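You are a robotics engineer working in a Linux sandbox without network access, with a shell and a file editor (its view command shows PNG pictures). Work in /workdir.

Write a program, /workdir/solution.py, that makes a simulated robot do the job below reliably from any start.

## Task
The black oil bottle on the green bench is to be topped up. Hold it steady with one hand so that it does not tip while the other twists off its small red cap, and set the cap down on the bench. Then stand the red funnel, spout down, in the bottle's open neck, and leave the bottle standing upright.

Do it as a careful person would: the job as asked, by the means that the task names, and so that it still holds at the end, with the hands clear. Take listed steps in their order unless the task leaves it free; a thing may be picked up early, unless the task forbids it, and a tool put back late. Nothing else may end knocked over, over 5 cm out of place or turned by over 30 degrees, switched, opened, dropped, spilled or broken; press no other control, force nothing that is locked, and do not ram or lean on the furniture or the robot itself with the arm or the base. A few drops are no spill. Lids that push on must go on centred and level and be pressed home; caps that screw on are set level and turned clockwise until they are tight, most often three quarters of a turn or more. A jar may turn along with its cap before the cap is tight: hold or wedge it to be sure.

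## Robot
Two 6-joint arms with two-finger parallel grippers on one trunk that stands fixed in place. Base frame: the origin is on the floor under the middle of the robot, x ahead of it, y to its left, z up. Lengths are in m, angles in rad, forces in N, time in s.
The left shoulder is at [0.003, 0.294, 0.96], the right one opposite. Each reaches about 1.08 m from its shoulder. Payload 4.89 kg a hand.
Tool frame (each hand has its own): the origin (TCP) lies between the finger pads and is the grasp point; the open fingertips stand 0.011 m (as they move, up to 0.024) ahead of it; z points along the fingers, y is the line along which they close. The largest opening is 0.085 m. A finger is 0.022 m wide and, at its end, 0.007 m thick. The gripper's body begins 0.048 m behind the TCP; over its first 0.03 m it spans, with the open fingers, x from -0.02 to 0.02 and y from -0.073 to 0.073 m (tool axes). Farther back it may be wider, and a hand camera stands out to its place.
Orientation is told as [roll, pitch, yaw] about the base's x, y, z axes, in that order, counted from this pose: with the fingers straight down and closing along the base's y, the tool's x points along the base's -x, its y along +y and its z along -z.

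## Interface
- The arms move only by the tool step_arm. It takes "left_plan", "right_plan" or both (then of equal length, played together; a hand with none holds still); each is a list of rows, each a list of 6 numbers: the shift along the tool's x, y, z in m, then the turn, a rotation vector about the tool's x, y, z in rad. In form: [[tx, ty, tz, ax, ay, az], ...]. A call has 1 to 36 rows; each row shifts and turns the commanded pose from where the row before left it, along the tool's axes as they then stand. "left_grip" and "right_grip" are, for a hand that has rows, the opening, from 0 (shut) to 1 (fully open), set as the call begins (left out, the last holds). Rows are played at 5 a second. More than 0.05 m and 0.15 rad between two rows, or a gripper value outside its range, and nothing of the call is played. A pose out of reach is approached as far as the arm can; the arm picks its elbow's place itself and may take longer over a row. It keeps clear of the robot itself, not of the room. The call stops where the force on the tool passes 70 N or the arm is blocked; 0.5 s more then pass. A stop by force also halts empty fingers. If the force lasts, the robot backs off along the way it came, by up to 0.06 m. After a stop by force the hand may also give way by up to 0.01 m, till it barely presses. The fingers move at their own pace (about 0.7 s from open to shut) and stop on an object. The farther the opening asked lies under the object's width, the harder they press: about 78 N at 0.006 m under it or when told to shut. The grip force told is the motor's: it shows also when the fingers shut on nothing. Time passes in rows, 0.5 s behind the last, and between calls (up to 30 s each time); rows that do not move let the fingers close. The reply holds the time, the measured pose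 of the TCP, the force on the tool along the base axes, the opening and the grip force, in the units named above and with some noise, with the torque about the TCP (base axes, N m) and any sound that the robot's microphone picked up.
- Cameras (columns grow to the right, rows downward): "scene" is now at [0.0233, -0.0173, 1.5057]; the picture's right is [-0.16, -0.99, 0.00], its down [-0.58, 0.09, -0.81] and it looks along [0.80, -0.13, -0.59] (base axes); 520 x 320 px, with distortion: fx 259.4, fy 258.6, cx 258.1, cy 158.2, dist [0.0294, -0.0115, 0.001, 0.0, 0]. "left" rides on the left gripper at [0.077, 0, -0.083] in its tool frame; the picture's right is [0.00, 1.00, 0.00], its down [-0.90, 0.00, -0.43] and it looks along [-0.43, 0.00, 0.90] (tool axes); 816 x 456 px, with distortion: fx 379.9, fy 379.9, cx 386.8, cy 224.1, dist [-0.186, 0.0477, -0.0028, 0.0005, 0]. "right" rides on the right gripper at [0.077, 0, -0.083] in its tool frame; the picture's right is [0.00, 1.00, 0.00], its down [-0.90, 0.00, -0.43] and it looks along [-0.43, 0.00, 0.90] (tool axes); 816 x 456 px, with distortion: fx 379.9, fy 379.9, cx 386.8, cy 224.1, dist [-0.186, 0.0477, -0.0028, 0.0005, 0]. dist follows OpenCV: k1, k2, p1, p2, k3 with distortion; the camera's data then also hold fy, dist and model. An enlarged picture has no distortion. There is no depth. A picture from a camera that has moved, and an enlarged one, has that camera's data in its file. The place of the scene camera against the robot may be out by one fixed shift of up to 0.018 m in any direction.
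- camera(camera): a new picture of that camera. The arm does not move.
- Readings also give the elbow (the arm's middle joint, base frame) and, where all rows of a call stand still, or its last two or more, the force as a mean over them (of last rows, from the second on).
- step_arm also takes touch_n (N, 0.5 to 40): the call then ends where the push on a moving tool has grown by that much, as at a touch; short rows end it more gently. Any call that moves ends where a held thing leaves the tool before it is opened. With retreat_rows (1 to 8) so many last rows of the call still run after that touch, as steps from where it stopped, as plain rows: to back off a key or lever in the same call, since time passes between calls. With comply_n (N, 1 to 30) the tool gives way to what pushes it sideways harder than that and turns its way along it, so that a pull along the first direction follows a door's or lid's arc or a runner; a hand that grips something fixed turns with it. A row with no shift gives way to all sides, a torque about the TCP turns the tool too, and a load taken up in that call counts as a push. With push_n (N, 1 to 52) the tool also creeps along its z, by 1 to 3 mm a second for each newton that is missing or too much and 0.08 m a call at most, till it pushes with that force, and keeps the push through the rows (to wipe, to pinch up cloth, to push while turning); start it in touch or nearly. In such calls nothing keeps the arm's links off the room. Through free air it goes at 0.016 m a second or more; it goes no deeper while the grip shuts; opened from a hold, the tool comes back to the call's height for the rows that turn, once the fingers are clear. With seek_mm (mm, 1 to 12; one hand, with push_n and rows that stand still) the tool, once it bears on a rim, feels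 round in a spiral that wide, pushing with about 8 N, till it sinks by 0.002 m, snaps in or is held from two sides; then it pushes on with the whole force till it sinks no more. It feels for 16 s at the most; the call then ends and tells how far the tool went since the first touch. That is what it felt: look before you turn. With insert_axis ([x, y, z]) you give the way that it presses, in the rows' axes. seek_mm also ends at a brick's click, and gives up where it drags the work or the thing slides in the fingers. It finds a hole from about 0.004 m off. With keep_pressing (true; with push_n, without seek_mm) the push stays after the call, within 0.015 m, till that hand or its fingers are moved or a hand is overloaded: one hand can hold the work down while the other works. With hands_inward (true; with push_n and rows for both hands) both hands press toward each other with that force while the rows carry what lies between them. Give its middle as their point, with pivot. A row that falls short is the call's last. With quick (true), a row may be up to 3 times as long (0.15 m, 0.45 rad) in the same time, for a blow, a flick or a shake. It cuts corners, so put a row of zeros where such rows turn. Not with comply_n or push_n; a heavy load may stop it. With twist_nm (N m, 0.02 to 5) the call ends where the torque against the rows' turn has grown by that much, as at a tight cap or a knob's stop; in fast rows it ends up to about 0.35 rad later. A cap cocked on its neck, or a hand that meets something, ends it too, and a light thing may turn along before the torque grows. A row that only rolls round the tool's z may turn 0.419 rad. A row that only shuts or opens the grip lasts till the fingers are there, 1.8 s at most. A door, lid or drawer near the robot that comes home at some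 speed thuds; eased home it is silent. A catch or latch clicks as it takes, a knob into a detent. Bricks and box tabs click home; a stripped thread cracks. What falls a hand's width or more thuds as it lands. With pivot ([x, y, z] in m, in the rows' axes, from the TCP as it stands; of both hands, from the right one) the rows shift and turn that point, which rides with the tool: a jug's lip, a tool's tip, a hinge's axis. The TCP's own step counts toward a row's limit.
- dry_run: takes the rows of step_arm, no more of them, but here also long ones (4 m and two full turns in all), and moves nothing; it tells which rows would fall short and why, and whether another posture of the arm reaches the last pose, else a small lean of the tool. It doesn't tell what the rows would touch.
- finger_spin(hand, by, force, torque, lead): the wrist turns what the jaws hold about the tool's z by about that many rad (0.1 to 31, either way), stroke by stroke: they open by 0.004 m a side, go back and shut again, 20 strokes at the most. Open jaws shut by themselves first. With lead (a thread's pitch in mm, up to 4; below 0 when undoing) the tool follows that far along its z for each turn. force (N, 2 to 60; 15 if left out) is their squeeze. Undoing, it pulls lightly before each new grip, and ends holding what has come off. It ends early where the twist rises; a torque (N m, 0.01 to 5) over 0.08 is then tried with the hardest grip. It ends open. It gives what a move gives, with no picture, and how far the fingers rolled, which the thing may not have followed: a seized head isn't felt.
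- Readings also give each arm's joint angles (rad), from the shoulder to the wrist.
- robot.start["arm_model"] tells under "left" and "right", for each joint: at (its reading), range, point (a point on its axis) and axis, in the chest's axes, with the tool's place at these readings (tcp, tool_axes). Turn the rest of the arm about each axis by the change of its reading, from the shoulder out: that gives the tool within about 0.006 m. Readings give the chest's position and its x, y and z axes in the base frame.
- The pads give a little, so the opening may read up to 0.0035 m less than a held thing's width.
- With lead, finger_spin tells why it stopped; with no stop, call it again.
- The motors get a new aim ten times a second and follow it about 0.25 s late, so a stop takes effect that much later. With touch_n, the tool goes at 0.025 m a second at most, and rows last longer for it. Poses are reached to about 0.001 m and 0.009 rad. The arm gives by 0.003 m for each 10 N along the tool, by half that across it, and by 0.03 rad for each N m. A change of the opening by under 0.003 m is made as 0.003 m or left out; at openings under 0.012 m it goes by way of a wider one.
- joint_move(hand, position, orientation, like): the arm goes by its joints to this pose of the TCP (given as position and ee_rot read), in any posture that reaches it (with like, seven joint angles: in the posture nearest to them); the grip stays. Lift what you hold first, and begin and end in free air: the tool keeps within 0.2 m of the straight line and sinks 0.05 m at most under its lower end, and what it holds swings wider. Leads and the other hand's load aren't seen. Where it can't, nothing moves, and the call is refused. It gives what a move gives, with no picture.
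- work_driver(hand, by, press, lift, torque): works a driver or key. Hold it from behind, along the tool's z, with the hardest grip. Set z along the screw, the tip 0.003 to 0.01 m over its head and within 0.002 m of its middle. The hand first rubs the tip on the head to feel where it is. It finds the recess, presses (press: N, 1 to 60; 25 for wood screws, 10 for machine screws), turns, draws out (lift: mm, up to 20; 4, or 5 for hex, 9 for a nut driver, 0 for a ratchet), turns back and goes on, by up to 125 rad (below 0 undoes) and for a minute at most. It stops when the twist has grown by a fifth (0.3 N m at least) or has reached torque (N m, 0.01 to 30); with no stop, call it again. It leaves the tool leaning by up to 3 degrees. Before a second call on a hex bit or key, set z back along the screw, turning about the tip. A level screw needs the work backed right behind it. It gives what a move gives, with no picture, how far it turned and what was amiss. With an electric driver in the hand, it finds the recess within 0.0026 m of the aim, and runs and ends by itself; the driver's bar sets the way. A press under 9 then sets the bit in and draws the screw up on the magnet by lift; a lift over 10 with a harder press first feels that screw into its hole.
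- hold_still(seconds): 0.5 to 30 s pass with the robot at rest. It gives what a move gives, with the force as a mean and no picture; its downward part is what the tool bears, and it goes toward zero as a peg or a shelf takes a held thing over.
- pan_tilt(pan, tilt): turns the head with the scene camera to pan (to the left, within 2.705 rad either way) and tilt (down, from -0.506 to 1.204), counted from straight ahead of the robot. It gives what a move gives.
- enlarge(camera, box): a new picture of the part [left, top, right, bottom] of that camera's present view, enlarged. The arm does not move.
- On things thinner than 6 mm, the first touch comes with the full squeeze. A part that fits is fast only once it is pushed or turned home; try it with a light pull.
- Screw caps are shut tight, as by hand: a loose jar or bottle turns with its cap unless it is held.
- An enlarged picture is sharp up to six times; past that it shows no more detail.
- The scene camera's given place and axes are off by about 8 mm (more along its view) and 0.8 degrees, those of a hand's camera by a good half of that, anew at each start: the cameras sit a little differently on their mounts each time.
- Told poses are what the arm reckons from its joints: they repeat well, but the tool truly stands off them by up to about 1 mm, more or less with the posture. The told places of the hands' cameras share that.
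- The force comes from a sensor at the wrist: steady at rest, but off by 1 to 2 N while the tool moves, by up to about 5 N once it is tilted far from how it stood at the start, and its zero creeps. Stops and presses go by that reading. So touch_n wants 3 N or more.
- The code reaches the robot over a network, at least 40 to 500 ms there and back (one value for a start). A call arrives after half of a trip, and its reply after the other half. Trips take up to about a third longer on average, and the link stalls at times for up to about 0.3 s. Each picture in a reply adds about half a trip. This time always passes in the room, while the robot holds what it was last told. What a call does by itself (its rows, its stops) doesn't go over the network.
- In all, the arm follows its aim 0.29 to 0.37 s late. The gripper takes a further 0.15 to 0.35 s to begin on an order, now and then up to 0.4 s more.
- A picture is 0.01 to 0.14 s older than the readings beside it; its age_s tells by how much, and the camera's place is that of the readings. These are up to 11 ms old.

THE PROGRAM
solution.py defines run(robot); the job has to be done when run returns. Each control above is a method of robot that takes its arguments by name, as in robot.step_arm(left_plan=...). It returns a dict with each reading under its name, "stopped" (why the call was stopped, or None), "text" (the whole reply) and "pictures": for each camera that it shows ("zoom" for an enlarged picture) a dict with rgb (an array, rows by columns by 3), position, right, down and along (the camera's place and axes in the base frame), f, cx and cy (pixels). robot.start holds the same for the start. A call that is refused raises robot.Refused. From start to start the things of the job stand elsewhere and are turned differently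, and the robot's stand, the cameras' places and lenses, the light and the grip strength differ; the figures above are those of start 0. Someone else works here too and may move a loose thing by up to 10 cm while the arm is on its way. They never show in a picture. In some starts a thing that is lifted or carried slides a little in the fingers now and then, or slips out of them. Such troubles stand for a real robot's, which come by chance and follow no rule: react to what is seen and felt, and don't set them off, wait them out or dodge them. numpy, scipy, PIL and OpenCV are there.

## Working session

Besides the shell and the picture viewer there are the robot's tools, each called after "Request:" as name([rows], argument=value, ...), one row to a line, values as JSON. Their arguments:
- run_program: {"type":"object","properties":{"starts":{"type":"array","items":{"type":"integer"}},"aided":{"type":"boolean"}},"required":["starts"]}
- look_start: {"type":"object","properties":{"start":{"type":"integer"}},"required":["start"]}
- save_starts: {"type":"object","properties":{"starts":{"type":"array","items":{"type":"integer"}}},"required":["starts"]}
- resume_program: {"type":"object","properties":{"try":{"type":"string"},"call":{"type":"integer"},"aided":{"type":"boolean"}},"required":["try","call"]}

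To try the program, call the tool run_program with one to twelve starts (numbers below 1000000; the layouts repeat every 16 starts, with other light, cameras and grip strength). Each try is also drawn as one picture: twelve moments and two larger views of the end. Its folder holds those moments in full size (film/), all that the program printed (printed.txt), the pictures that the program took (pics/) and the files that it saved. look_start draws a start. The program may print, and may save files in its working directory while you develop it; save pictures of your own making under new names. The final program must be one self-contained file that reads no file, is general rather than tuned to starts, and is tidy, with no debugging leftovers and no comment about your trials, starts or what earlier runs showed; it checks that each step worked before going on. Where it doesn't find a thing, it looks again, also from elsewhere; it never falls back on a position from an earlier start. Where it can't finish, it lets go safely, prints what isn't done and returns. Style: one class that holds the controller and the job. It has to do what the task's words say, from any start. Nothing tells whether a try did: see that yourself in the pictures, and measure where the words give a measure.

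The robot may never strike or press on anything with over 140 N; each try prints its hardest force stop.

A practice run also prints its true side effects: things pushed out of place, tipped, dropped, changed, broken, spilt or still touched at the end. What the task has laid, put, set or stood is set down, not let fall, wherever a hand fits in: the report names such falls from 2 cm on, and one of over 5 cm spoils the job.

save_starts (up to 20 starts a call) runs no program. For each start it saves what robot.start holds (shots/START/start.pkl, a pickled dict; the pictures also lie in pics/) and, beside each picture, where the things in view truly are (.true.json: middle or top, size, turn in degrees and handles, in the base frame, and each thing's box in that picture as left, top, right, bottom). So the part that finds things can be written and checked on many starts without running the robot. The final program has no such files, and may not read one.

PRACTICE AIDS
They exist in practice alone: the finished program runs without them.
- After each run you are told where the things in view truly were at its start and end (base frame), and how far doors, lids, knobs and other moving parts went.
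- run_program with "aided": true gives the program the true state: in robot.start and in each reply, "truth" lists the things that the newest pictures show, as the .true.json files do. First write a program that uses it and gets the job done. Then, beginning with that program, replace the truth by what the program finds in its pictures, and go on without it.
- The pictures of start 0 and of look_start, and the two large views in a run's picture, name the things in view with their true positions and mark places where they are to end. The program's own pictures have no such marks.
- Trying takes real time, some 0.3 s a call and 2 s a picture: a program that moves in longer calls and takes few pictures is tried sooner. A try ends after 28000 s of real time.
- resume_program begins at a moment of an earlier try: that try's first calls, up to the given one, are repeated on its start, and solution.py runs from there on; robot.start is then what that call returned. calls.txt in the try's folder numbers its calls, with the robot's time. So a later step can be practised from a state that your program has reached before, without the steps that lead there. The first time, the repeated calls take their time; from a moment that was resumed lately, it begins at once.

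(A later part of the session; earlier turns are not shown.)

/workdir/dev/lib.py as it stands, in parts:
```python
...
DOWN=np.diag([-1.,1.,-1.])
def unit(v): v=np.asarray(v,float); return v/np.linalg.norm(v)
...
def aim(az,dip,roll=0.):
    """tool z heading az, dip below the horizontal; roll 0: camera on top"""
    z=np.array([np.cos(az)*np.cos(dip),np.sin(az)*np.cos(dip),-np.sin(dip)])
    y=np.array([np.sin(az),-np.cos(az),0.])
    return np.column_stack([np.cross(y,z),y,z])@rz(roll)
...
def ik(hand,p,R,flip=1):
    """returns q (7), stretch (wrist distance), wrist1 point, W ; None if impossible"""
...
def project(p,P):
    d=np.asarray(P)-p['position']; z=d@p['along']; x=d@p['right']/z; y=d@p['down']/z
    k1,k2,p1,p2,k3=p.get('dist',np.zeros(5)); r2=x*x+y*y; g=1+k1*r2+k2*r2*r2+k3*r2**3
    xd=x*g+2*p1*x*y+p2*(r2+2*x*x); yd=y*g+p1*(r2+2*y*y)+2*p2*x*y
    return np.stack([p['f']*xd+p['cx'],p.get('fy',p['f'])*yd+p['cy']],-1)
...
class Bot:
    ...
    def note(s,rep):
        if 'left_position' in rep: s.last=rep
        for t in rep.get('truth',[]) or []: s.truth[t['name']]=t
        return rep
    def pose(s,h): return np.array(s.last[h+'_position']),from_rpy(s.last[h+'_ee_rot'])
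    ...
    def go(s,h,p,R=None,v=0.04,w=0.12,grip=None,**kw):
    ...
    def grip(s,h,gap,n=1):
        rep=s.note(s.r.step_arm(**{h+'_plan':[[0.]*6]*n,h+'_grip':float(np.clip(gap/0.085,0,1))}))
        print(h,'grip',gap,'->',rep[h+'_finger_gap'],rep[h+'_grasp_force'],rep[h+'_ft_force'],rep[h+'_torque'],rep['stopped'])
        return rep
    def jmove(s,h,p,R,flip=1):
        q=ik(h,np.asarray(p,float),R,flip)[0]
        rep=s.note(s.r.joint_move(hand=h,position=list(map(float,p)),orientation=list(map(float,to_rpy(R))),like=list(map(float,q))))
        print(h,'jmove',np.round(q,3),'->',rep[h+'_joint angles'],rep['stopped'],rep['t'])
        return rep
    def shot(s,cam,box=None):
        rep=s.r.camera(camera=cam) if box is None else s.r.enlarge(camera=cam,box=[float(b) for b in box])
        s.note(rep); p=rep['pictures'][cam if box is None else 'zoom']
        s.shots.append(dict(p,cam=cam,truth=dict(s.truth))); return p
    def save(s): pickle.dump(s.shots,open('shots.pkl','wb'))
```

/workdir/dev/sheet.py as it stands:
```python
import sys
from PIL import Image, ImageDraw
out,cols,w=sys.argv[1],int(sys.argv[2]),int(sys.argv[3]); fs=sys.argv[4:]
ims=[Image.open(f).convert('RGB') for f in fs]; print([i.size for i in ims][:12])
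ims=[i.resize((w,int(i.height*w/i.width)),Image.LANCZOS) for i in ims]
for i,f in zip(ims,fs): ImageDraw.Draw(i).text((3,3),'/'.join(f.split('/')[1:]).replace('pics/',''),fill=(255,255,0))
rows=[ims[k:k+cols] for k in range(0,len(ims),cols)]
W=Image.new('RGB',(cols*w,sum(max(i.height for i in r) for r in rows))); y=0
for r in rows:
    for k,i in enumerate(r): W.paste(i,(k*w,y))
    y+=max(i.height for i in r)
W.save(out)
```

View /workdir/runs/004_start1/film.png

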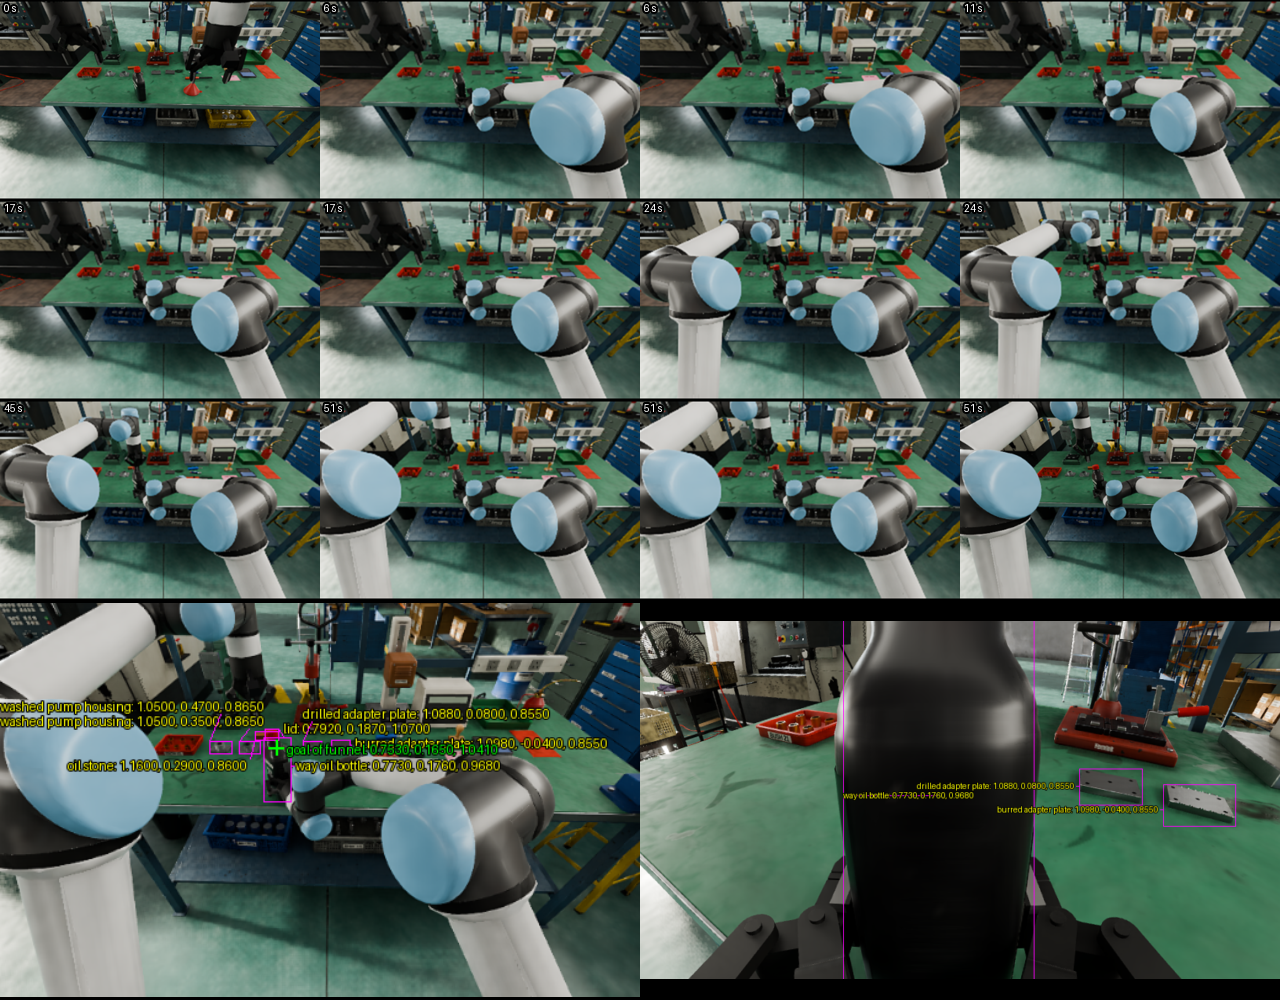

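```bash
cd /workdir; cat > dev/e2.py <<'E'
def brief(rep):
    print('\n'.join(l for l in rep['text'].split('\n') if not any(k in l for k in ('chest','head pan','elbow'))))
def tr(b):
    print('   TRUTH',[(n,b.truth[n]['centre'],b.truth[n]['yaw'],b.truth[n]['tilt']) for n in ('way oil bottle','lid','funnel') if n in b.truth])
def run(robot):
    b=Bot(robot); T=b.truth
    B=np.array(T['way oil bottle']['centre']); az=np.radians(T['way oil bottle']['yaw']%180)
    R=aim(az,0.0); z=R[:,2]; G=np.r_[B[:2],0.95]-0.02*z
    b.jmove('right',G-0.16*z+[0,0,0.05],R,-1)
    b.go('right',G-0.08*z,R)
    b.go('right',G,R,v=0.02); 
    b.grip('right',0.055); b.grip('right',0.05); b.shot('right'); tr(b)
    C=np.r_[B[:2],1.067]
    b.go('left',C+[0,0,0.04],DOWN)
    b.go('left',C,DOWN,v=0.01); b.shot('left'); tr(b)
    for k in range(3):
        rep=b.note(robot.finger_spin(hand='left',by=-6.3,force=40,torque=2.0,lead=-3)); brief(rep)
        b.shot('left'); tr(b)
        if rep['left_grasp_force']>5: break
    b.go('left',b.pose('left')[0]+[0,0,0.05],v=0.01); b.shot('left'); tr(b)
    b.go('left',C+[-0.07,0.03,0.07],DOWN);  pic=b.shot('left'); c=project(pic,C); b.shot('left',[c[0]-70,c[1]-40,c[0]+70,c[1]+40]); tr(b)
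    P=np.array([0.78,0.36,0.90])
    b.go('left',P+[0,0,0.2]); b.go('left',P); rep=b.go('left',P-[0,0,0.05],v=0.005,touch_n=4); brief(rep)
    b.grip('left',0.085); b.go('left',P+[0,0,0.15]); b.shot('left'); tr(b)
    b.go('right',G+[0,0,0.01],R,v=0.005);  b.shot('right'); tr(b)
    b.go('right',G+[0,-0.12,0.01],aim(az-0.7,0),v=0.02,w=0.08);  b.shot('right'); tr(b)
    b.go('right',G+[0,-0.12,-0.003],v=0.005);  b.shot('right'); tr(b)
    b.go('right',b.pose('right')[0]); b.go('right',b.pose('right')[0])
    b.grip('right',0.085); p,R=b.pose('right'); b.go('right',p-0.12*R[:,2]); b.go('right',p-0.12*R[:,2]+[0,0,0.08]); b.shot('right'); tr(b)
    b.save()
E
cat dev/lib.py dev/e2.py > solution.py
```

```text
(no output)
```

Request:
run_program(starts=[1], aided=true)

```text
start 1: the program ran to its end; ended at 74 s after 34 calls; force stops 0; side effects: none; picture: runs/005_start1/film.png
truly, at the start (base frame, m): way oil bottle middle [0.769, 0.174, 0.961], turned -153.0 degrees; funnel middle [0.84, -0.201, 0.912], turned -94.0 degrees; lid middle [0.769, 0.174, 1.065], turned -153.0 degrees
truly, at the end (base frame, m): way oil bottle middle [0.772, 0.04, 0.961], turned 167.0 degrees; funnel middle [0.84, -0.201, 0.912], turned -94.0 degrees; lid middle [0.776, 0.36, 0.861], turned 26.0 degrees; washed pump housing middle [1.05, 0.35, 0.865], turned -91.0 degrees; washed pump housing middle [1.05, 0.47, 0.865], turned -95.0 degrees; milled pump housing middle [1.05, 0.23, 0.865], turned -87.0 degrees; brass bush middle [1.038, 0.65, 0.864], turned -90.0 degrees; oil stone middle [1.16, 0.29, 0.86], turned -80.0 degrees; brass bush middle [1.095, 0.604, 0.864], turned -90.0 degrees
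 [-5.0, 1.4, 5.4]
right_torque: [-0.12, 0.66, -0.5]
right_finger_gap: 0.0558
right_grasp_force: 37.8
right_joint angles: [0.586, 0.841, 0.0, 1.244, 0.513, -1.693, 0.0]
left joints allow a turn about the tool's z of: [2.967, -3.142]
stopped in row 8 (left hand): the force on the tool changed by as much as was asked; the commanded pose now lies on the row's line, as far along as the tool got
left grip 0.085 -> 0.085 0.1 [-0.6, 0.4, 0.4] [-0.06, -0.08, 0.02] None
left t 60.3 err mm [0.2 0.4 0.1] rot 0.002 F [-0.3, 0.3, -0.3] T [-0.04, -0.03, -0.01] gap 0.085 0.1 q [-0.105, 0.541, 0.0, 1.112, 1.655, 1.569, -0.099]
   TRUTH [('way oil bottle', [0.768, 0.173, 0.962], -153.0, 0), ('lid', [0.776, 0.36, 0.861], 26.0, 0), ('funnel', [0.84, -0.201, 0.912], -94.0, 0)]
right t 61.9 err mm [ 0.5  0.5 -0.8] rot 0.009 F [-4.0, 1.9, -3.5] T [-0.3, 0.77, -0.49] gap 0.0558 37.8 q [0.585, 0.833, 0.0, 1.23, 0.482, -1.682, 0.0]
   TRUTH [('way oil bottle', [0.77, 0.174, 0.971], -153.0, 0), ('lid', [0.776, 0.36, 0.861], 26.0, 0), ('funnel', [0.84, -0.201, 0.912], -94.0, 0)]
right t 64.9 err mm [-0.4 -0.4 -0.6] rot 0.011 F [-3.3, 2.1, -3.2] T [0.28, 0.99, -0.2] gap 0.0558 38.2 q [0.656, 0.874, 0.0, 1.161, 0.475, -2.457, -0.002]
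   TRUTH [('way oil bottle', [0.771, 0.04, 0.971], 167.0, 1), ('lid', [0.776, 0.36, 0.861], 26.0, 0), ('funnel', [0.84, -0.201, 0.912], -94.0, 0)]
right t 66.5 err mm [ 0.5 -0.2  3.3] rot 0.002 F [-2.9, 1.8, 4.6] T [0.23, 1.07, -0.1] gap 0.0558 38.2 q [0.656, 0.885, 0.0, 1.164, 0.492, -2.456, -0.003]
   TRUTH [('way oil bottle', [0.771, 0.04, 0.962], 167.0, 1), ('lid', [0.776, 0.36, 0.861], 26.0, 0), ('funnel', [0.84, -0.201, 0.912], -94.0, 0)]
right t 67.8 err mm [ 0.   0.  -0.1] rot 0.0 F [-2.3, 2.9, 7.9] T [0.24, 1.04, -0.17] gap 0.0558 38.2 q [0.656, 0.885, 0.0, 1.164, 0.49, -2.456, -0.002]
right t 68.8 err mm [0. 0. 0.] rot 0.001 F [-2.4, 2.7, 7.9] T [0.23, 1.04, -0.14] gap 0.0558 37.6 q [0.656, 0.885, 0.0, 1.164, 0.49, -2.456, -0.002]
right grip 0.085 -> 0.085 0.0 [-3.7, 1.7, 5.2] [0.25, 0.82, -0.12] None
right t 72.7 err mm [-0.7 -0.2 -1.9] rot 0.002 F [-3.1, 1.8, 5.3] T [0.25, 0.84, -0.17] gap 0.085 0.0 q [0.806, 0.784, 0.0, 1.368, 0.593, -2.606, -0.003]
right t 74.1 err mm [ 0.1  0.2 -0.8] rot 0.002 F [-3.4, 2.1, 5.0] T [0.24, 0.78, -0.19] gap 0.085 0.1 q [0.806, 0.691, 0.0, 1.3, 0.429, -2.606, -0.002]
   TRUTH [('way oil bottle', [0.772, 0.04, 0.961], 167.0, 0), ('lid', [0.776, 0.36, 0.861], 26.0, 0), ('funnel', [0.84, -0.201, 0.912], -94.0, 0)]
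```

```bash
cd /workdir; head -60 runs/005_start1/printed.txt; cat runs/005_start1/calls.txt | tr '\n' ';'; P=runs/005_start1/pics; python3 dev/sheet.py pics/s.png 3 560 $(ls $P/*.png | grep -v 000_ | head -9)
```

```text
solution.py:98: UserWarning: Gimbal lock detected. Setting third angle to zero since it is not possible to uniquely determine all angles.
  b.jmove('right',G-0.16*z+[0,0,0.05],R,-1)
right jmove [ 0.62   0.473  0.     1.751  0.654 -1.72   0.   ] -> [0.618, 0.473, 0.0, 1.752, 0.656, -1.716, -0.002] None 4.7
right t 6.1 err mm [-0.1  0.2 -0.3] rot 0.003 F [-4.0, 2.1, 5.2] T [-0.23, 0.68, -0.51] gap 0.085 0.0 q [0.6, 0.688, 0.0, 1.538, 0.656, -1.698, -0.002]
right t 7.7 err mm [-0.2 -0.2  0.4] rot 0.01 F [-4.2, 2.2, 5.1] T [-0.23, 0.67, -0.52] gap 0.085 0.1 q [0.586, 0.843, 0.0, 1.237, 0.504, -1.695, 0.003]
right grip 0.055 -> 0.0569 8.3 [-4.9, 3.3, 5.3] [-0.26, 0.67, -0.49] None
right grip 0.05 -> 0.0558 37.8 [-6.2, 1.0, 4.8] [-0.13, 0.62, -0.51] None
   TRUTH [('way oil bottle', [0.769, 0.174, 0.962], -153.0, 0), ('lid', [0.769, 0.174, 1.066], -153.0, 0), ('funnel', [0.84, -0.201, 0.912], -94.0, 0)]
left t 14.6 err mm [ 0.  -0.2  0. ] rot 0.004 F [-0.5, -0.5, 0.0] T [0.06, -0.07, 0.0] gap 0.085 0.0 q [0.155, 0.628, 0.0, 0.827, 1.452, 1.571, 0.154]
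left t 16.4 err mm [ 0.  -0.1  1. ] rot 0.0 F [-0.8, -0.2, 0.5] T [0.03, -0.1, 0.01] gap 0.085 0.0 q [0.155, 0.62, 0.0, 0.942, 1.56, 1.571, 0.154]
   TRUTH [('way oil bottle', [0.769, 0.173, 0.962], -153.0, 0), ('lid', [0.769, 0.173, 1.066], -153.0, 0), ('funnel', [0.84, -0.201, 0.912], -94.0, 0)]
t: 42.8
left_position: [0.7686, 0.1736, 1.0763]
left_ee_rot: [-0.002, 0.0, 2.44]
left_ft_force: [-0.2, 0.0, -0.3]
left_torque: [0.0, -0.01, 0.0]
left_finger_gap: 0.0382
left_grasp_force: 58.6
left_joint angles: [0.155, 0.618, 0.0, 0.923, 1.541, 1.573, 2.595]
right_position: [0.7501, 0.1645, 0.9501]
right_ee_rot: [0.164, 1.569, -2.513]
right_ft_force: [-6.0, 1.0, 4.7]
right_torque: [-0.1, 0.54, -0.52]
right_finger_gap: 0.0558
right_grasp_force: 38.4
right_joint angles: [0.586, 0.841, 0.0, 1.243, 0.511, -1.695, 0.0]
fingers rolled: -5.585
strokes: 3
stopped: it has come off its thread and is still held
   TRUTH [('way oil bottle', [0.768, 0.173, 0.962], -153.0, 0), ('lid', [0.769, 0.173, 1.073], 166.0, 0), ('funnel', [0.84, -0.201, 0.912], -94.0, 0)]
left t 45.0 err mm [-0.4 -0.2  0.1] rot 0.0 F [-0.5, -0.1, 0.0] T [0.02, -0.06, -0.02] gap 0.0382 59.7 q [0.155, 0.634, 0.0, 0.77, 1.403, 1.573, 2.595]
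   TRUTH [('way oil bottle', [0.768, 0.173, 0.962], -153.0, 0), ('lid', [0.768, 0.173, 1.124], 166.0, 0), ('funnel', [0.84, -0.201, 0.912], -94.0, 0)]
left t 50.2 err mm [ 0.2  0.1 -0.5] rot 0.006 F [-0.8, -0.1, 0.1] T [0.02, -0.11, 0.0] gap 0.0382 58.3 q [0.126, 0.412, 0.0, 1.086, 1.497, 1.569, 0.131]
   TRUTH [('way oil bottle', [0.768, 0.173, 0.962], -153.0, 0), ('lid', [0.699, 0.204, 1.142], 26.0, 1), ('funnel', [0.84, -0.201, 0.912], -94.0, 0)]
left t 52.5 err mm [ 0.2 -0.4 -0.2] rot 0.002 F [-0.4, 0.4, 0.5] T [-0.05, -0.06, 0.0] gap 0.0378 55.9 q [-0.105, 0.539, 0.0, 0.988, 1.529, 1.567, -0.099]
left t 54.3 err mm [ 0.2 -0.1  0. ] rot 0.002 F [-0.4, -0.3, 0.3] T [0.04, -0.05, 0.01] gap 0.0378 55.8 q [-0.105, 0.635, 0.0, 1.356, 1.995, 1.567, -0.099]
STOP stopped in row 8 (left hand): the force on the tool changed by as much as was asked; the commanded pose now lies on the row's line, as far along as the tool got
left t 56.6 err mm [ 0.2 -0.3 22.6] rot 0.002 F [-0.4, 0.3, 1.6] T [-0.01, -0.05, 0.02] gap 0.0378 55.9 q [-0.103, 0.663, 0.0, 1.386, 2.049, 1.569, -0.099]
t: 56.6
left_position: [0.7802, 0.3597, 0.8726]
left_ee_rot: [-0.002, 0.0, 0.005]
left_ft_force: [-0.4, 0.3, 1.6]
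left_torque: [-0.01, -0.05, 0.02]
left_finger_gap: 0.0378
left_grasp_force: 55.9
left_joint angles: [-0.103, 0.663, 0.0, 1.386, 2.049, 1.569, -0.099]
right_position: [0.7499, 0.1644, 0.95]
right_ee_rot: [0.251, 1.571, -2.426]
right_ft_force: [-5.0, 1.4, 5.4]
right_torque: [-0.12, 0.66, -0.5]
right_finger_gap: 0.0558
right_grasp_force: 37.8
right_joint angles: [0.586, 0.841, 0.0, 1.244, 0.513, -1.693, 0.0]
left joints allow a turn about the tool's z of: [2.967, -3.142]
stopped in row 8 (left hand): the force on the tool changed by as much as was asked; the commanded pose now lies on the row's line, as far along as the tool got
left grip 0.085 -> 0.085 0.1 [-0.6, 0.4, 0.4] [-0.06, -0.08, 0.02] None
left t 60.3 err mm [0.2 0.4 0.1] rot 0.002 F [-0.3, 0.3, -0.3] T [-0.04, -0.03, -0.01] gap 0.085 0.1 q [-0.105, 0.541, 0.0, 1.112, 1.655, 1.569, -0.099]
   TRUTH [('way oil bottle', [0.768, 0.173, 0.962], -153.0, 0), ('lid', [0.776, 0.36, 0.861], 26.0, 0), ('funnel', [0.84, -0.201, 0.912], -94.0, 0)]
right t 61.9 err mm [ 0.5  0.5 -0.8] rot 0.009 F [-4.0, 1.9, -3.5] T [-0.3, 0.77, -0.49] gap 0.0558 37.8 q [0.585, 0.833, 0.0, 1.23, 0.482, -1.682, 0.0]
   TRUTH [('way oil bottle', [0.77, 0.174, 0.971], -153.0, 0), ('lid', [0.776, 0.36, 0.861], 26.0, 0), ('funnel', [0.84, -0.201, 0.912], -94.0, 0)]
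1 4.7 s joint_move;2 6.1 s step_arm;3 7.7 s step_arm;4 9.3 s step_arm;5 11.4 s step_arm;6 11.5 s camera;7 14.6 s step_arm;8 16.4 s step_arm;9 16.6 s camera;10 42.8 s finger_spin;11 42.9 s camera;12 45.0 s step_arm;13 45.1 s camera;14 50.2 s step_arm;15 50.4 s camera;16 50.6 s enlarge;17 52.5 s step_arm;18 54.3 s step_arm;19 56.6 s step_arm;20 58.4 s step_arm;21 60.3 s step_arm;22 60.4 s camera;23 61.9 s step_arm;24 62.0 s camera;25 64.9 s step_arm;26 65.0 s camera;27 66.5 s step_arm;28 66.7 s camera;29 67.8 s step_arm;30 68.8 s step_arm;31 71.2 s step_arm;32 72.7 s step_arm;33 74.1 s step_arm;34 74.2 s camera;[(816, 456), (816, 456), (816, 456), (816, 456), (816, 456), (816, 453), (816, 456), (816, 456), (816, 456)]
```

View /workdir/pics/s.png

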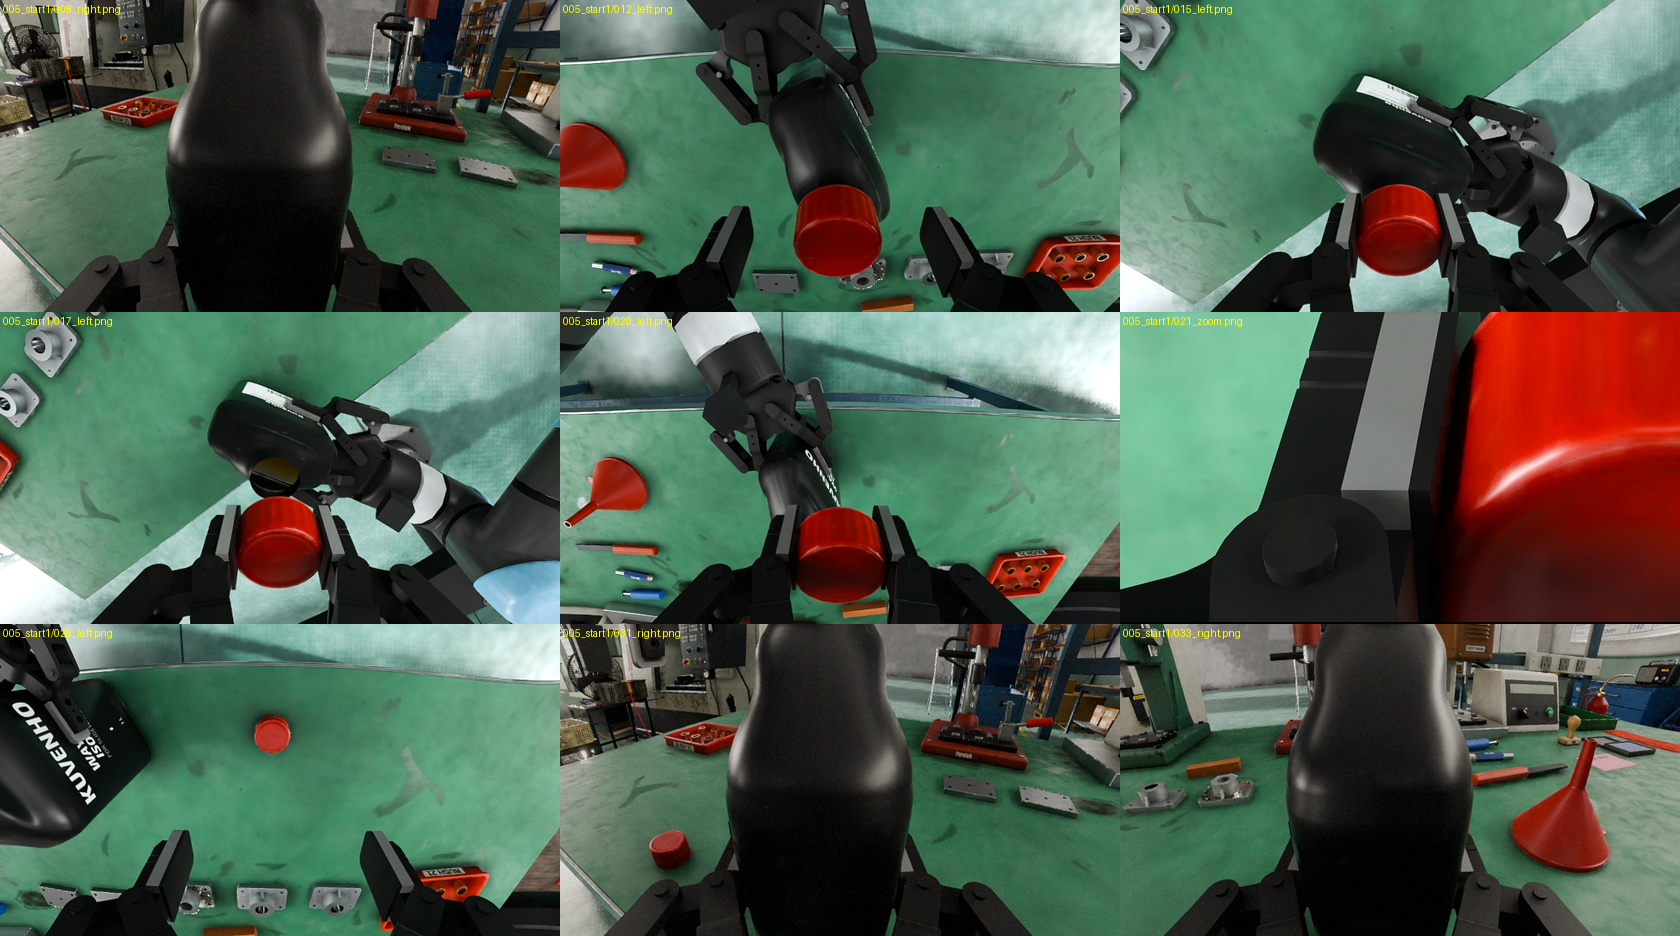

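View /workdir/runs/005_start1/film.png

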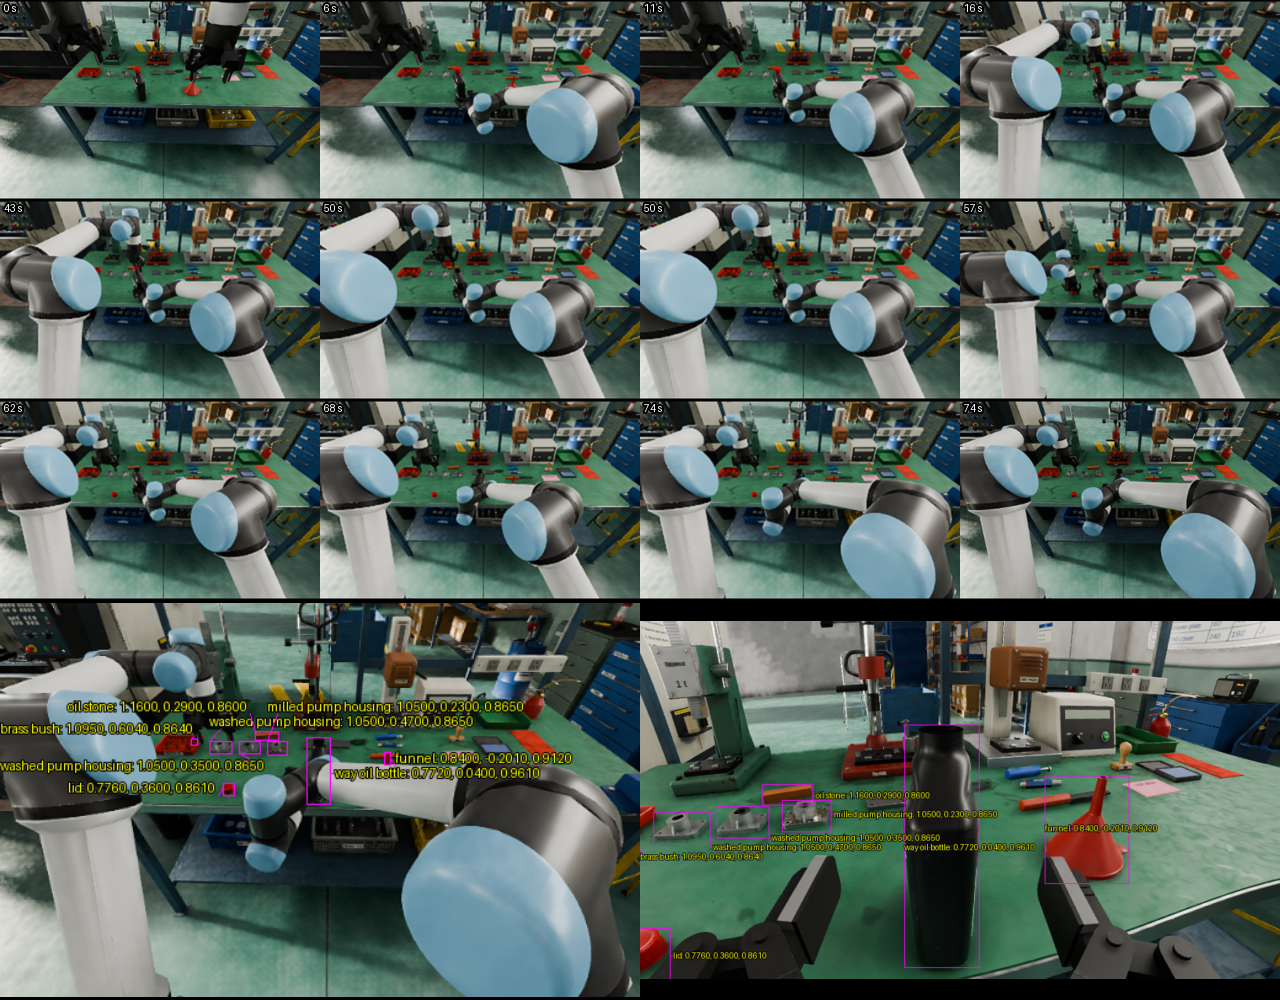

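```bash
cd /workdir; cat > dev/e3.py <<'E'
def tr(b):
    print('   TRUTH',[(n,b.truth[n]['centre'],b.truth[n]['yaw'],b.truth[n]['tilt'],b.truth[n]['foot_top_z']) for n in ('way oil bottle','funnel') if n in b.truth])
def run(robot):
    b=Bot(robot); T=b.truth
    B=np.array([0.772,0.04,0.961]); f=T['funnel']; a=np.radians(f['yaw']); F=np.array(f['centre'])[:2]-0.01*np.array([np.cos(a),np.sin(a)])
    d=np.radians(10)
    p,R=b.pose('right'); b.go('right',p-0.08*R[:,2])
    R=aim(0.4,d); z=R[:,2]; G=np.r_[F,0.85+0.088]-0.007*z
    b.go('right',G-0.13*z+[0,0,0.02],R); b.shot('right')
    b.go('right',G,R,v=0.02); b.shot('right'); tr(b)
    b.grip('right',0.03); b.grip('right',0.0); b.shot('right'); tr(b)
    b.go('right',G+[0,0,0.06],R,v=0.015); b.shot('right'); tr(b)
    H=G+[0,0,0.08]
    b.go('right',H,aim(0.6,0.0,1.5),w=0.1); b.shot('right'); tr(b)
    best=None
    Rf=aim(np.radians(65),-d,np.pi); z=Rf[:,2]; N=np.r_[B[:2],1.073+0.018]-0.007*z
    print('ik',ik('right',N,Rf,-1))
    b.go('right',H+[0,0,0.04],aim(np.radians(55),-d,2.9),w=0.1); b.shot('right'); tr(b)
    R=aim(np.radians(-60),np.radians(45),np.pi); b.go('left',np.r_[B[:2],1.09]-0.22*unit([0.35,-0.8,-0.35]),R)
    b.go('right',N+[0,0,0.05]-0.1*z,Rf); b.go('right',N+[0,0,0.05],Rf); b.shot('right'); b.shot('left'); tr(b)
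    b.go('right',N,Rf,v=0.005,touch_n=4); b.shot('right'); b.shot('left'); tr(b)
    for g in (0.022,0.03,0.04,0.05,0.06,0.07,0.085):
        b.grip('right',g); tr(b)
        if g in (0.03,0.05): b.shot('left')
    b.shot('right')
    b.go('right',N-0.12*unit(np.r_[z[:2],0]),Rf,v=0.015); b.shot('right'); b.shot('left'); tr(b)
    b.save()
E
cat dev/lib.py dev/e3.py > solution.py
```

```text
(no output)
```

Request:
resume_program(try="runs/005_start1", call=34, aided=true)

```text
start 1: the program ran to its end; ended at 117 s after 35 calls; force stops 0; side effects: none; picture: runs/006_start1/film.png
truly, at the start (base frame, m): way oil bottle middle [0.769, 0.174, 0.961], turned -153.0 degrees; funnel middle [0.84, -0.201, 0.912], turned -94.0 degrees; lid middle [0.769, 0.174, 1.065], turned -153.0 degrees
truly, at the end (base frame, m): way oil bottle middle [0.772, 0.04, 0.961], turned 167.0 degrees; funnel middle [0.857, -0.072, 0.912], turned -165.0 degrees; lid middle [0.776, 0.36, 0.861], turned 26.0 degrees; flat file middle [1.004, -0.27, 0.86], turned -86.0 degrees; burred adapter plate middle [1.098, -0.04, 0.855], turned -94.0 degrees; drilled adapter plate middle [1.088, 0.08, 0.855], turned -87.0 degrees; plug gauge middle [1.09, -0.255, 0.858], turned -95.0 degrees
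.4] rot 0.353 F [-3.9, 1.6, 5.8] T [-0.6, 0.49, -0.55] gap 0.0183 60.6 q [-0.126, 0.578, 0.0, 1.452, 0.688, -0.482, 3.058]
right t 100.7 err mm [  31.9 -141.8  -49.8] rot 0.287 F [-4.1, 1.5, 5.5] T [-0.6, 0.42, -0.58] gap 0.0183 60.5 q [-0.044, 0.569, 0.0, 1.393, 0.56, -0.518, 3.06]
   TRUTH [('way oil bottle', [0.772, 0.04, 0.961], 167.0, 0, [0.85, 1.073]), ('funnel', [0.791, -0.097, 1.114], 174.0, 166, [1.032, 1.195])]
right t 103.5 err mm [  24.7 -108.    -0.5] rot 0.252 F [-4.2, 1.7, 5.4] T [-0.61, 0.38, -0.6] gap 0.0183 60.6 q [0.007, 0.581, 0.0, 1.363, 0.506, -0.543, 3.06]
   TRUTH [('way oil bottle', [0.772, 0.04, 0.961], 167.0, 0, [0.85, 1.073]), ('funnel', [0.784, -0.063, 1.114], 175.0, 168, [1.035, 1.193])]
right grip 0.022 -> 0.0211 0.0 [-4.1, 1.6, 6.0] [-0.64, 0.41, -0.57] None
   TRUTH [('way oil bottle', [0.772, 0.04, 0.961], 167.0, 0, [0.85, 1.073]), ('funnel', [0.847, -0.029, 0.919], 168.0, 3, [0.852, 0.987])]
right grip 0.03 -> 0.0304 0.1 [-4.0, 1.8, 5.7] [-0.6, 0.38, -0.58] None
   TRUTH [('way oil bottle', [0.772, 0.04, 0.961], 167.0, 0, [0.85, 1.073]), ('funnel', [0.857, -0.072, 0.912], -165.0, 0, [0.85, 0.975])]
right grip 0.04 -> 0.0406 0.1 [-4.1, 1.8, 5.8] [-0.62, 0.4, -0.59] None
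   TRUTH [('way oil bottle', [0.772, 0.04, 0.961], 167.0, 0, [0.85, 1.073]), ('funnel', [0.857, -0.072, 0.912], -165.0, 0, [0.85, 0.975])]
right grip 0.05 -> 0.0503 0.1 [-4.1, 1.5, 5.8] [-0.63, 0.4, -0.57] None
   TRUTH [('way oil bottle', [0.772, 0.04, 0.961], 167.0, 0, [0.85, 1.073]), ('funnel', [0.857, -0.072, 0.912], -165.0, 0, [0.85, 0.975])]
right grip 0.06 -> 0.0605 0.0 [-4.1, 1.8, 5.6] [-0.6, 0.38, -0.59] None
   TRUTH [('way oil bottle', [0.772, 0.04, 0.961], 167.0, 0, [0.85, 1.073]), ('funnel', [0.857, -0.072, 0.912], -165.0, 0, [0.85, 0.975])]
right grip 0.07 -> 0.0706 0.0 [-4.2, 1.7, 5.5] [-0.59, 0.38, -0.6] None
   TRUTH [('way oil bottle', [0.772, 0.04, 0.961], 167.0, 0, [0.85, 1.073]), ('funnel', [0.857, -0.072, 0.912], -165.0, 0, [0.85, 0.975])]
right grip 0.085 -> 0.085 0.1 [-4.0, 1.7, 5.5] [-0.59, 0.38, -0.57] None
   TRUTH [('way oil bottle', [0.772, 0.04, 0.961], 167.0, 0, [0.85, 1.073]), ('funnel', [0.857, -0.072, 0.912], -165.0, 0, [0.85, 0.975])]
right t 116.5 err mm [62.4  1.1 -0.1] rot 0.234 F [-3.6, 1.8, 6.1] T [-0.65, 0.41, -0.54] gap 0.085 0.0 q [0.003, 0.56, 0.0, 1.388, 0.489, -0.525, 3.063]
   TRUTH [('way oil bottle', [0.772, 0.04, 0.961], 167.0, 0, [0.85, 1.073]), ('funnel', [0.857, -0.072, 0.912], -165.0, 0, [0.85, 0.975])]
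```

```bash
cd /workdir; head -24 runs/006_start1/printed.txt | cut -c1-230; P=runs/006_start1/pics; python3 dev/sheet.py pics/s.png 3 560 $(ls $P/*.png | tail -n 14 | head -9)
```

```text
right t 75.7 err mm [ 0.1 -0.1  0.4] rot 0.003 F [-3.5, 1.5, 5.3] T [0.26, 0.83, -0.11] gap 0.085 0.2 q [0.92, 0.642, 0.0, 1.384, 0.473, -2.719, -0.009]
right t 78.5 err mm [-0.6  0.1  0.3] rot 0.002 F [-4.0, 2.0, 4.7] T [-0.22, 0.54, -0.47] gap 0.085 0.1 q [-0.117, 0.321, 0.0, 1.911, 0.461, -1.063, -0.098]
right t 81.0 err mm [ 0.6  0.7 -0.2] rot 0.003 F [-4.2, 1.9, 4.2] T [-0.2, 0.46, -0.47] gap 0.085 0.0 q [0.0, 0.634, 0.0, 1.541, 0.414, -1.18, -0.072]
   TRUTH [('way oil bottle', [0.772, 0.04, 0.961], 167.0, 0, [0.85, 1.073]), ('funnel', [0.84, -0.201, 0.912], -94.0, 0, [0.85, 0.975])]
right grip 0.03 -> 0.0304 0.1 [-4.6, 1.8, 4.3] [-0.2, 0.45, -0.47] None
right grip 0.0 -> 0.0183 60.5 [-4.5, 1.7, 4.7] [-0.21, 0.52, -0.46] None
   TRUTH [('way oil bottle', [0.772, 0.04, 0.961], 167.0, 0, [0.85, 1.073]), ('funnel', [0.84, -0.201, 0.913], -94.0, 0, [0.85, 0.975])]
right t 86.7 err mm [ 0.4  0.3 -0. ] rot 0.003 F [-4.2, 1.7, 3.8] T [-0.19, 0.45, -0.44] gap 0.0183 60.9 q [0.0, 0.56, 0.0, 1.487, 0.286, -1.18, -0.072]
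   TRUTH [('way oil bottle', [0.772, 0.04, 0.961], 167.0, 0, [0.85, 1.073]), ('funnel', [0.84, -0.201, 0.973], -94.0, 1, [0.909, 1.036])]
right t 90.8 err mm [-0.2 -0.5 -0.4] rot 0.007 F [-4.2, 1.8, 4.8] T [-0.32, 0.59, -0.54] gap 0.0183 60.7 q [-0.079, 0.567, 0.0, 1.538, 0.534, -0.892, 1.492]
   TRUTH [('way oil bottle', [0.772, 0.04, 0.961], 167.0, 0, [0.85, 1.073]), ('funnel', [0.825, -0.17, 1.008], -148.0, 86, [0.919, 1.098])]
ik (array([ 0.16594334,  0.63306145,  0.        ,  1.35649984,  0.72050723,
       -0.62403151, -2.89418207]), np.float64(0.6365118473449857), array([ 0.63905658, -0.18715117,  1.14324362]), array([ 0.66836676, -0.18224219,  1.0477616 ]))
right t 95.0 err mm [ 0.5  1.1 -2.2] rot 0.11 F [-4.4, 2.0, 6.1] T [-0.61, 0.58, -0.64] gap 0.0183 60.4 q [-0.161, 0.62, 0.0, 1.443, 0.778, -0.485, 3.058]
   TRUTH [('way oil bottle', [0.772, 0.04, 0.961], 167.0, 0, [0.85, 1.073]), ('funnel', [0.823, -0.18, 1.08], 169.0, 161, [0.992, 1.167])]
left t 98.3 err mm [-0.1  0.4 -0.2] rot 0.002 F [0.3, -1.2, 1.2] T [0.22, 0.14, 0.07] gap 0.085 0.0 q [-0.168, 0.117, 0.0, 1.639, 2.091, 0.843, -1.087]
right t 99.5 err mm [  85.6 -108.4  -52.4] rot 0.353 F [-3.9, 1.6, 5.8] T [-0.6, 0.49, -0.55] gap 0.0183 60.6 q [-0.126, 0.578, 0.0, 1.452, 0.688, -0.482, 3.058]
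right t 100.7 err mm [  31.9 -141.8  -49.8] rot 0.287 F [-4.1, 1.5, 5.5] T [-0.6, 0.42, -0.58] gap 0.0183 60.5 q [-0.044, 0.569, 0.0, 1.393, 0.56, -0.518, 3.06]
   TRUTH [('way oil bottle', [0.772, 0.04, 0.961], 167.0, 0, [0.85, 1.073]), ('funnel', [0.791, -0.097, 1.114], 174.0, 166, [1.032, 1.195])]
right t 103.5 err mm [  24.7 -108.    -0.5] rot 0.252 F [-4.2, 1.7, 5.4] T [-0.61, 0.38, -0.6] gap 0.0183 60.6 q [0.007, 0.581, 0.0, 1.363, 0.506, -0.543, 3.06]
   TRUTH [('way oil bottle', [0.772, 0.04, 0.961], 167.0, 0, [0.85, 1.073]), ('funnel', [0.784, -0.063, 1.114], 175.0, 168, [1.035, 1.193])]
right grip 0.022 -> 0.0211 0.0 [-4.1, 1.6, 6.0] [-0.64, 0.41, -0.57] None
   TRUTH [('way oil bottle', [0.772, 0.04, 0.961], 167.0, 0, [0.85, 1.073]), ('funnel', [0.847, -0.029, 0.919], 168.0, 3, [0.852, 0.987])]
right grip 0.03 -> 0.0304 0.1 [-4.0, 1.8, 5.7] [-0.6, 0.38, -0.58] None
[(816, 456), (816, 456), (816, 456), (816, 456), (816, 456), (816, 456), (816, 456), (816, 456), (816, 456)]
```

View /workdir/pics/s.png

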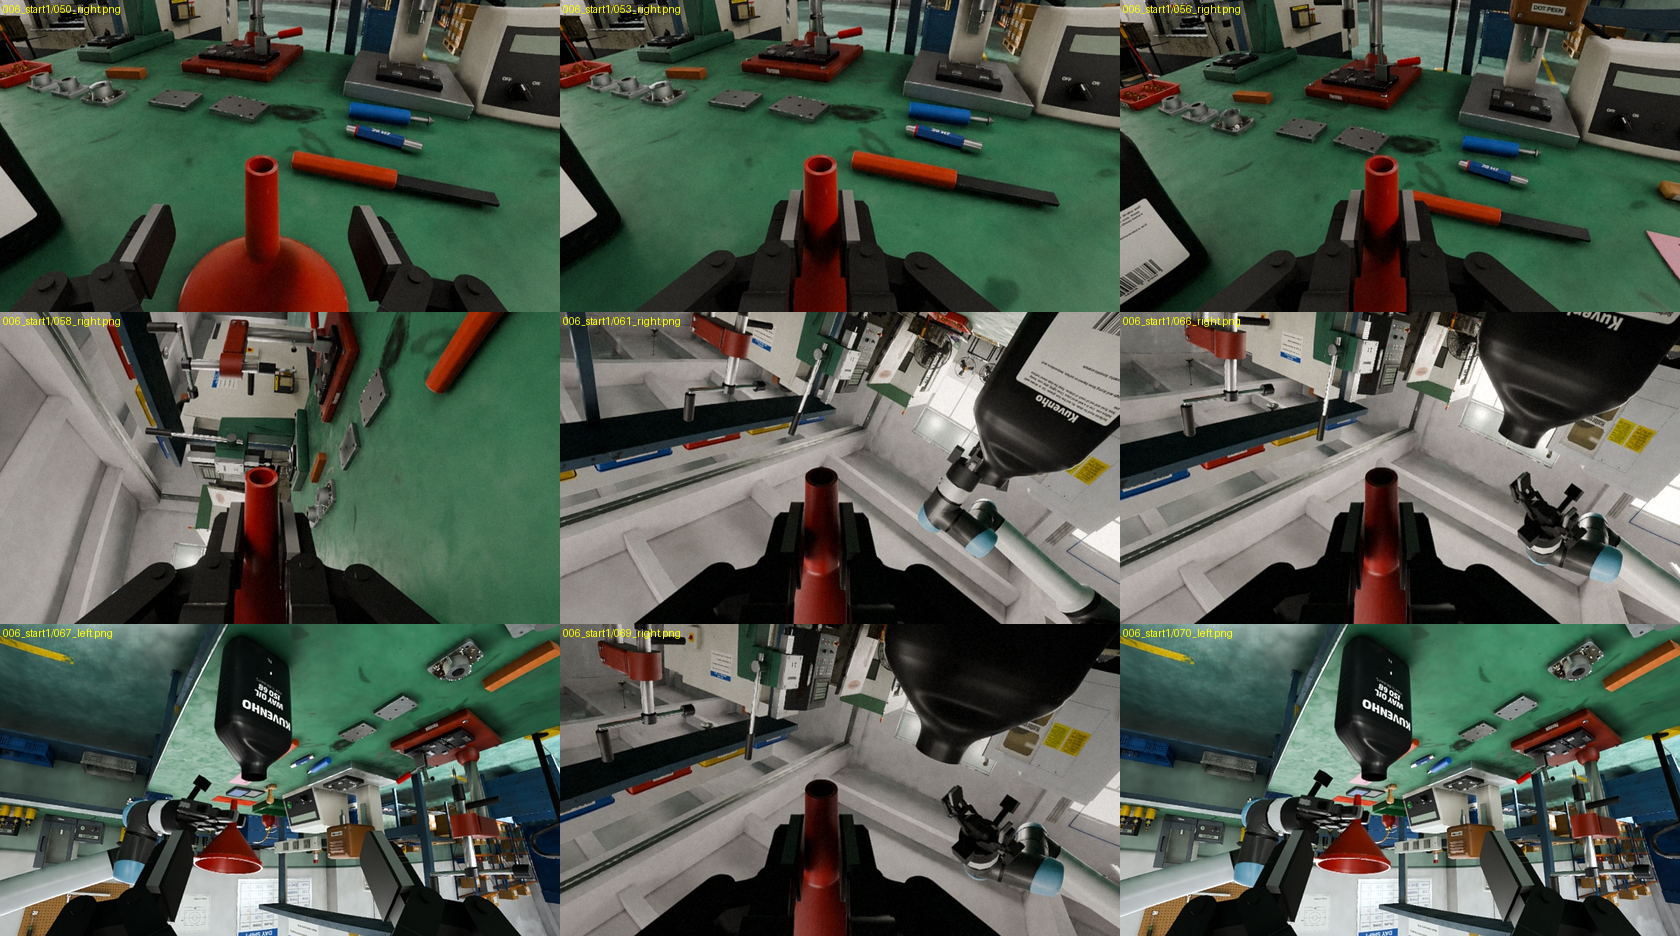

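```bash
cd /workdir; sed -i 's/aim(0.6,0.0,1.5)/aim(0.6,0.0,-1.5)/; s/-d,2.9)/-d,-2.9)/' dev/e3.py; cat dev/lib.py dev/e3.py > solution.py
```

```text
(no output)
```

Request:
resume_program(try="runs/005_start1", call=34, aided=true)

```text
start 1: the program ran to its end; ended at 119 s after 35 calls; force stops 0; side effects: oil funnel is still touched; picture: runs/007_start1/film.png
truly, at the start (base frame, m): way oil bottle middle [0.769, 0.174, 0.961], turned -153.0 degrees; funnel middle [0.84, -0.201, 0.912], turned -94.0 degrees; lid middle [0.769, 0.174, 1.065], turned -153.0 degrees
truly, at the end (base frame, m): way oil bottle middle [0.772, 0.04, 0.961], turned 167.0 degrees; funnel middle [0.697, -0.099, 1.07], turned 169.0 degrees; lid middle [0.776, 0.36, 0.861], turned 26.0 degrees; flat file middle [1.004, -0.27, 0.86], turned -86.0 degrees; burred adapter plate middle [1.098, -0.04, 0.855], turned -94.0 degrees
 0.4  0.2] rot 0.002 F [-3.6, 1.7, 6.7] T [-0.75, 0.45, -0.51] gap 0.0148 53.7 q [0.026, 0.438, 0.0, 1.585, 0.827, -0.496, -2.806]
right t 101.8 err mm [ 0.1 -0.6 -0.1] rot 0.004 F [-4.3, 1.9, 6.4] T [-0.72, 0.45, -0.62] gap 0.0148 54.4 q [0.166, 0.588, 0.0, 1.295, 0.614, -0.627, -2.892]
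   TRUTH [('way oil bottle', [0.772, 0.04, 0.961], 167.0, 0, [0.85, 1.073]), ('funnel', [0.75, 0.015, 1.159], 173.0, 170, [1.084, 1.235])]
right t 105.0 err mm [ 1.1  0.2 -0.2] rot 0.003 F [-3.8, 1.9, 7.0] T [-0.79, 0.46, -0.54] gap 0.0148 54.5 q [0.168, 0.634, 0.0, 1.354, 0.719, -0.628, -2.892]
   TRUTH [('way oil bottle', [0.772, 0.04, 0.961], 167.0, 0, [0.85, 1.073]), ('funnel', [0.751, 0.015, 1.109], 173.0, 170, [1.034, 1.185])]
right grip 0.022 -> 0.0215 0.4 [-4.0, 1.5, 7.3] [-0.85, 0.47, -0.55] None
   TRUTH [('way oil bottle', [0.772, 0.04, 0.961], 167.0, 0, [0.85, 1.073]), ('funnel', [0.751, 0.015, 1.104], 171.0, 166, [1.028, 1.18])]
right grip 0.03 -> 0.03 0.7 [-3.7, 1.6, 7.3] [-0.85, 0.47, -0.51] None
   TRUTH [('way oil bottle', [0.772, 0.04, 0.961], 167.0, 0, [0.85, 1.073]), ('funnel', [0.751, 0.014, 1.099], 169.0, 167, [1.024, 1.173])]
right grip 0.04 -> 0.0402 0.5 [-3.9, 1.7, 7.2] [-0.83, 0.47, -0.54] None
   TRUTH [('way oil bottle', [0.772, 0.04, 0.961], 167.0, 0, [0.85, 1.073]), ('funnel', [0.751, 0.012, 1.092], 170.0, 170, [1.018, 1.167])]
right grip 0.05 -> 0.0499 0.6 [-3.6, 1.8, 7.3] [-0.84, 0.46, -0.53] None
   TRUTH [('way oil bottle', [0.772, 0.04, 0.961], 167.0, 0, [0.85, 1.073]), ('funnel', [0.75, 0.012, 1.086], 170.0, 173, [1.017, 1.156])]
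right grip 0.06 -> 0.0601 0.5 [-3.6, 1.8, 7.5] [-0.88, 0.48, -0.52] None
   TRUTH [('way oil bottle', [0.772, 0.04, 0.961], 167.0, 0, [0.85, 1.073]), ('funnel', [0.75, 0.012, 1.08], 170.0, 175, [1.011, 1.148])]
right grip 0.07 -> 0.0698 0.0 [-4.0, 1.5, 7.7] [-0.86, 0.48, -0.54] None
   TRUTH [('way oil bottle', [0.772, 0.04, 0.961], 167.0, 0, [0.85, 1.073]), ('funnel', [0.749, 0.011, 1.076], 170.0, 168, [1.0, 1.151])]
right grip 0.085 -> 0.085 0.1 [-3.8, 1.3, 7.8] [-0.88, 0.48, -0.5] None
   TRUTH [('way oil bottle', [0.772, 0.04, 0.961], 167.0, 0, [0.85, 1.073]), ('funnel', [0.749, 0.011, 1.075], 170.0, 168, [1.0, 1.151])]
right t 118.9 err mm [-0.4  0.1 -0.5] rot 0.004 F [-4.2, 1.9, 6.8] T [-0.76, 0.47, -0.6] gap 0.085 0.2 q [-0.009, 0.445, 0.0, 1.676, 0.951, -0.457, -2.78]
   TRUTH [('way oil bottle', [0.772, 0.04, 0.961], 167.0, 0, [0.85, 1.073]), ('funnel', [0.697, -0.1, 1.07], 169.0, 160, [0.987, 1.153])]
```

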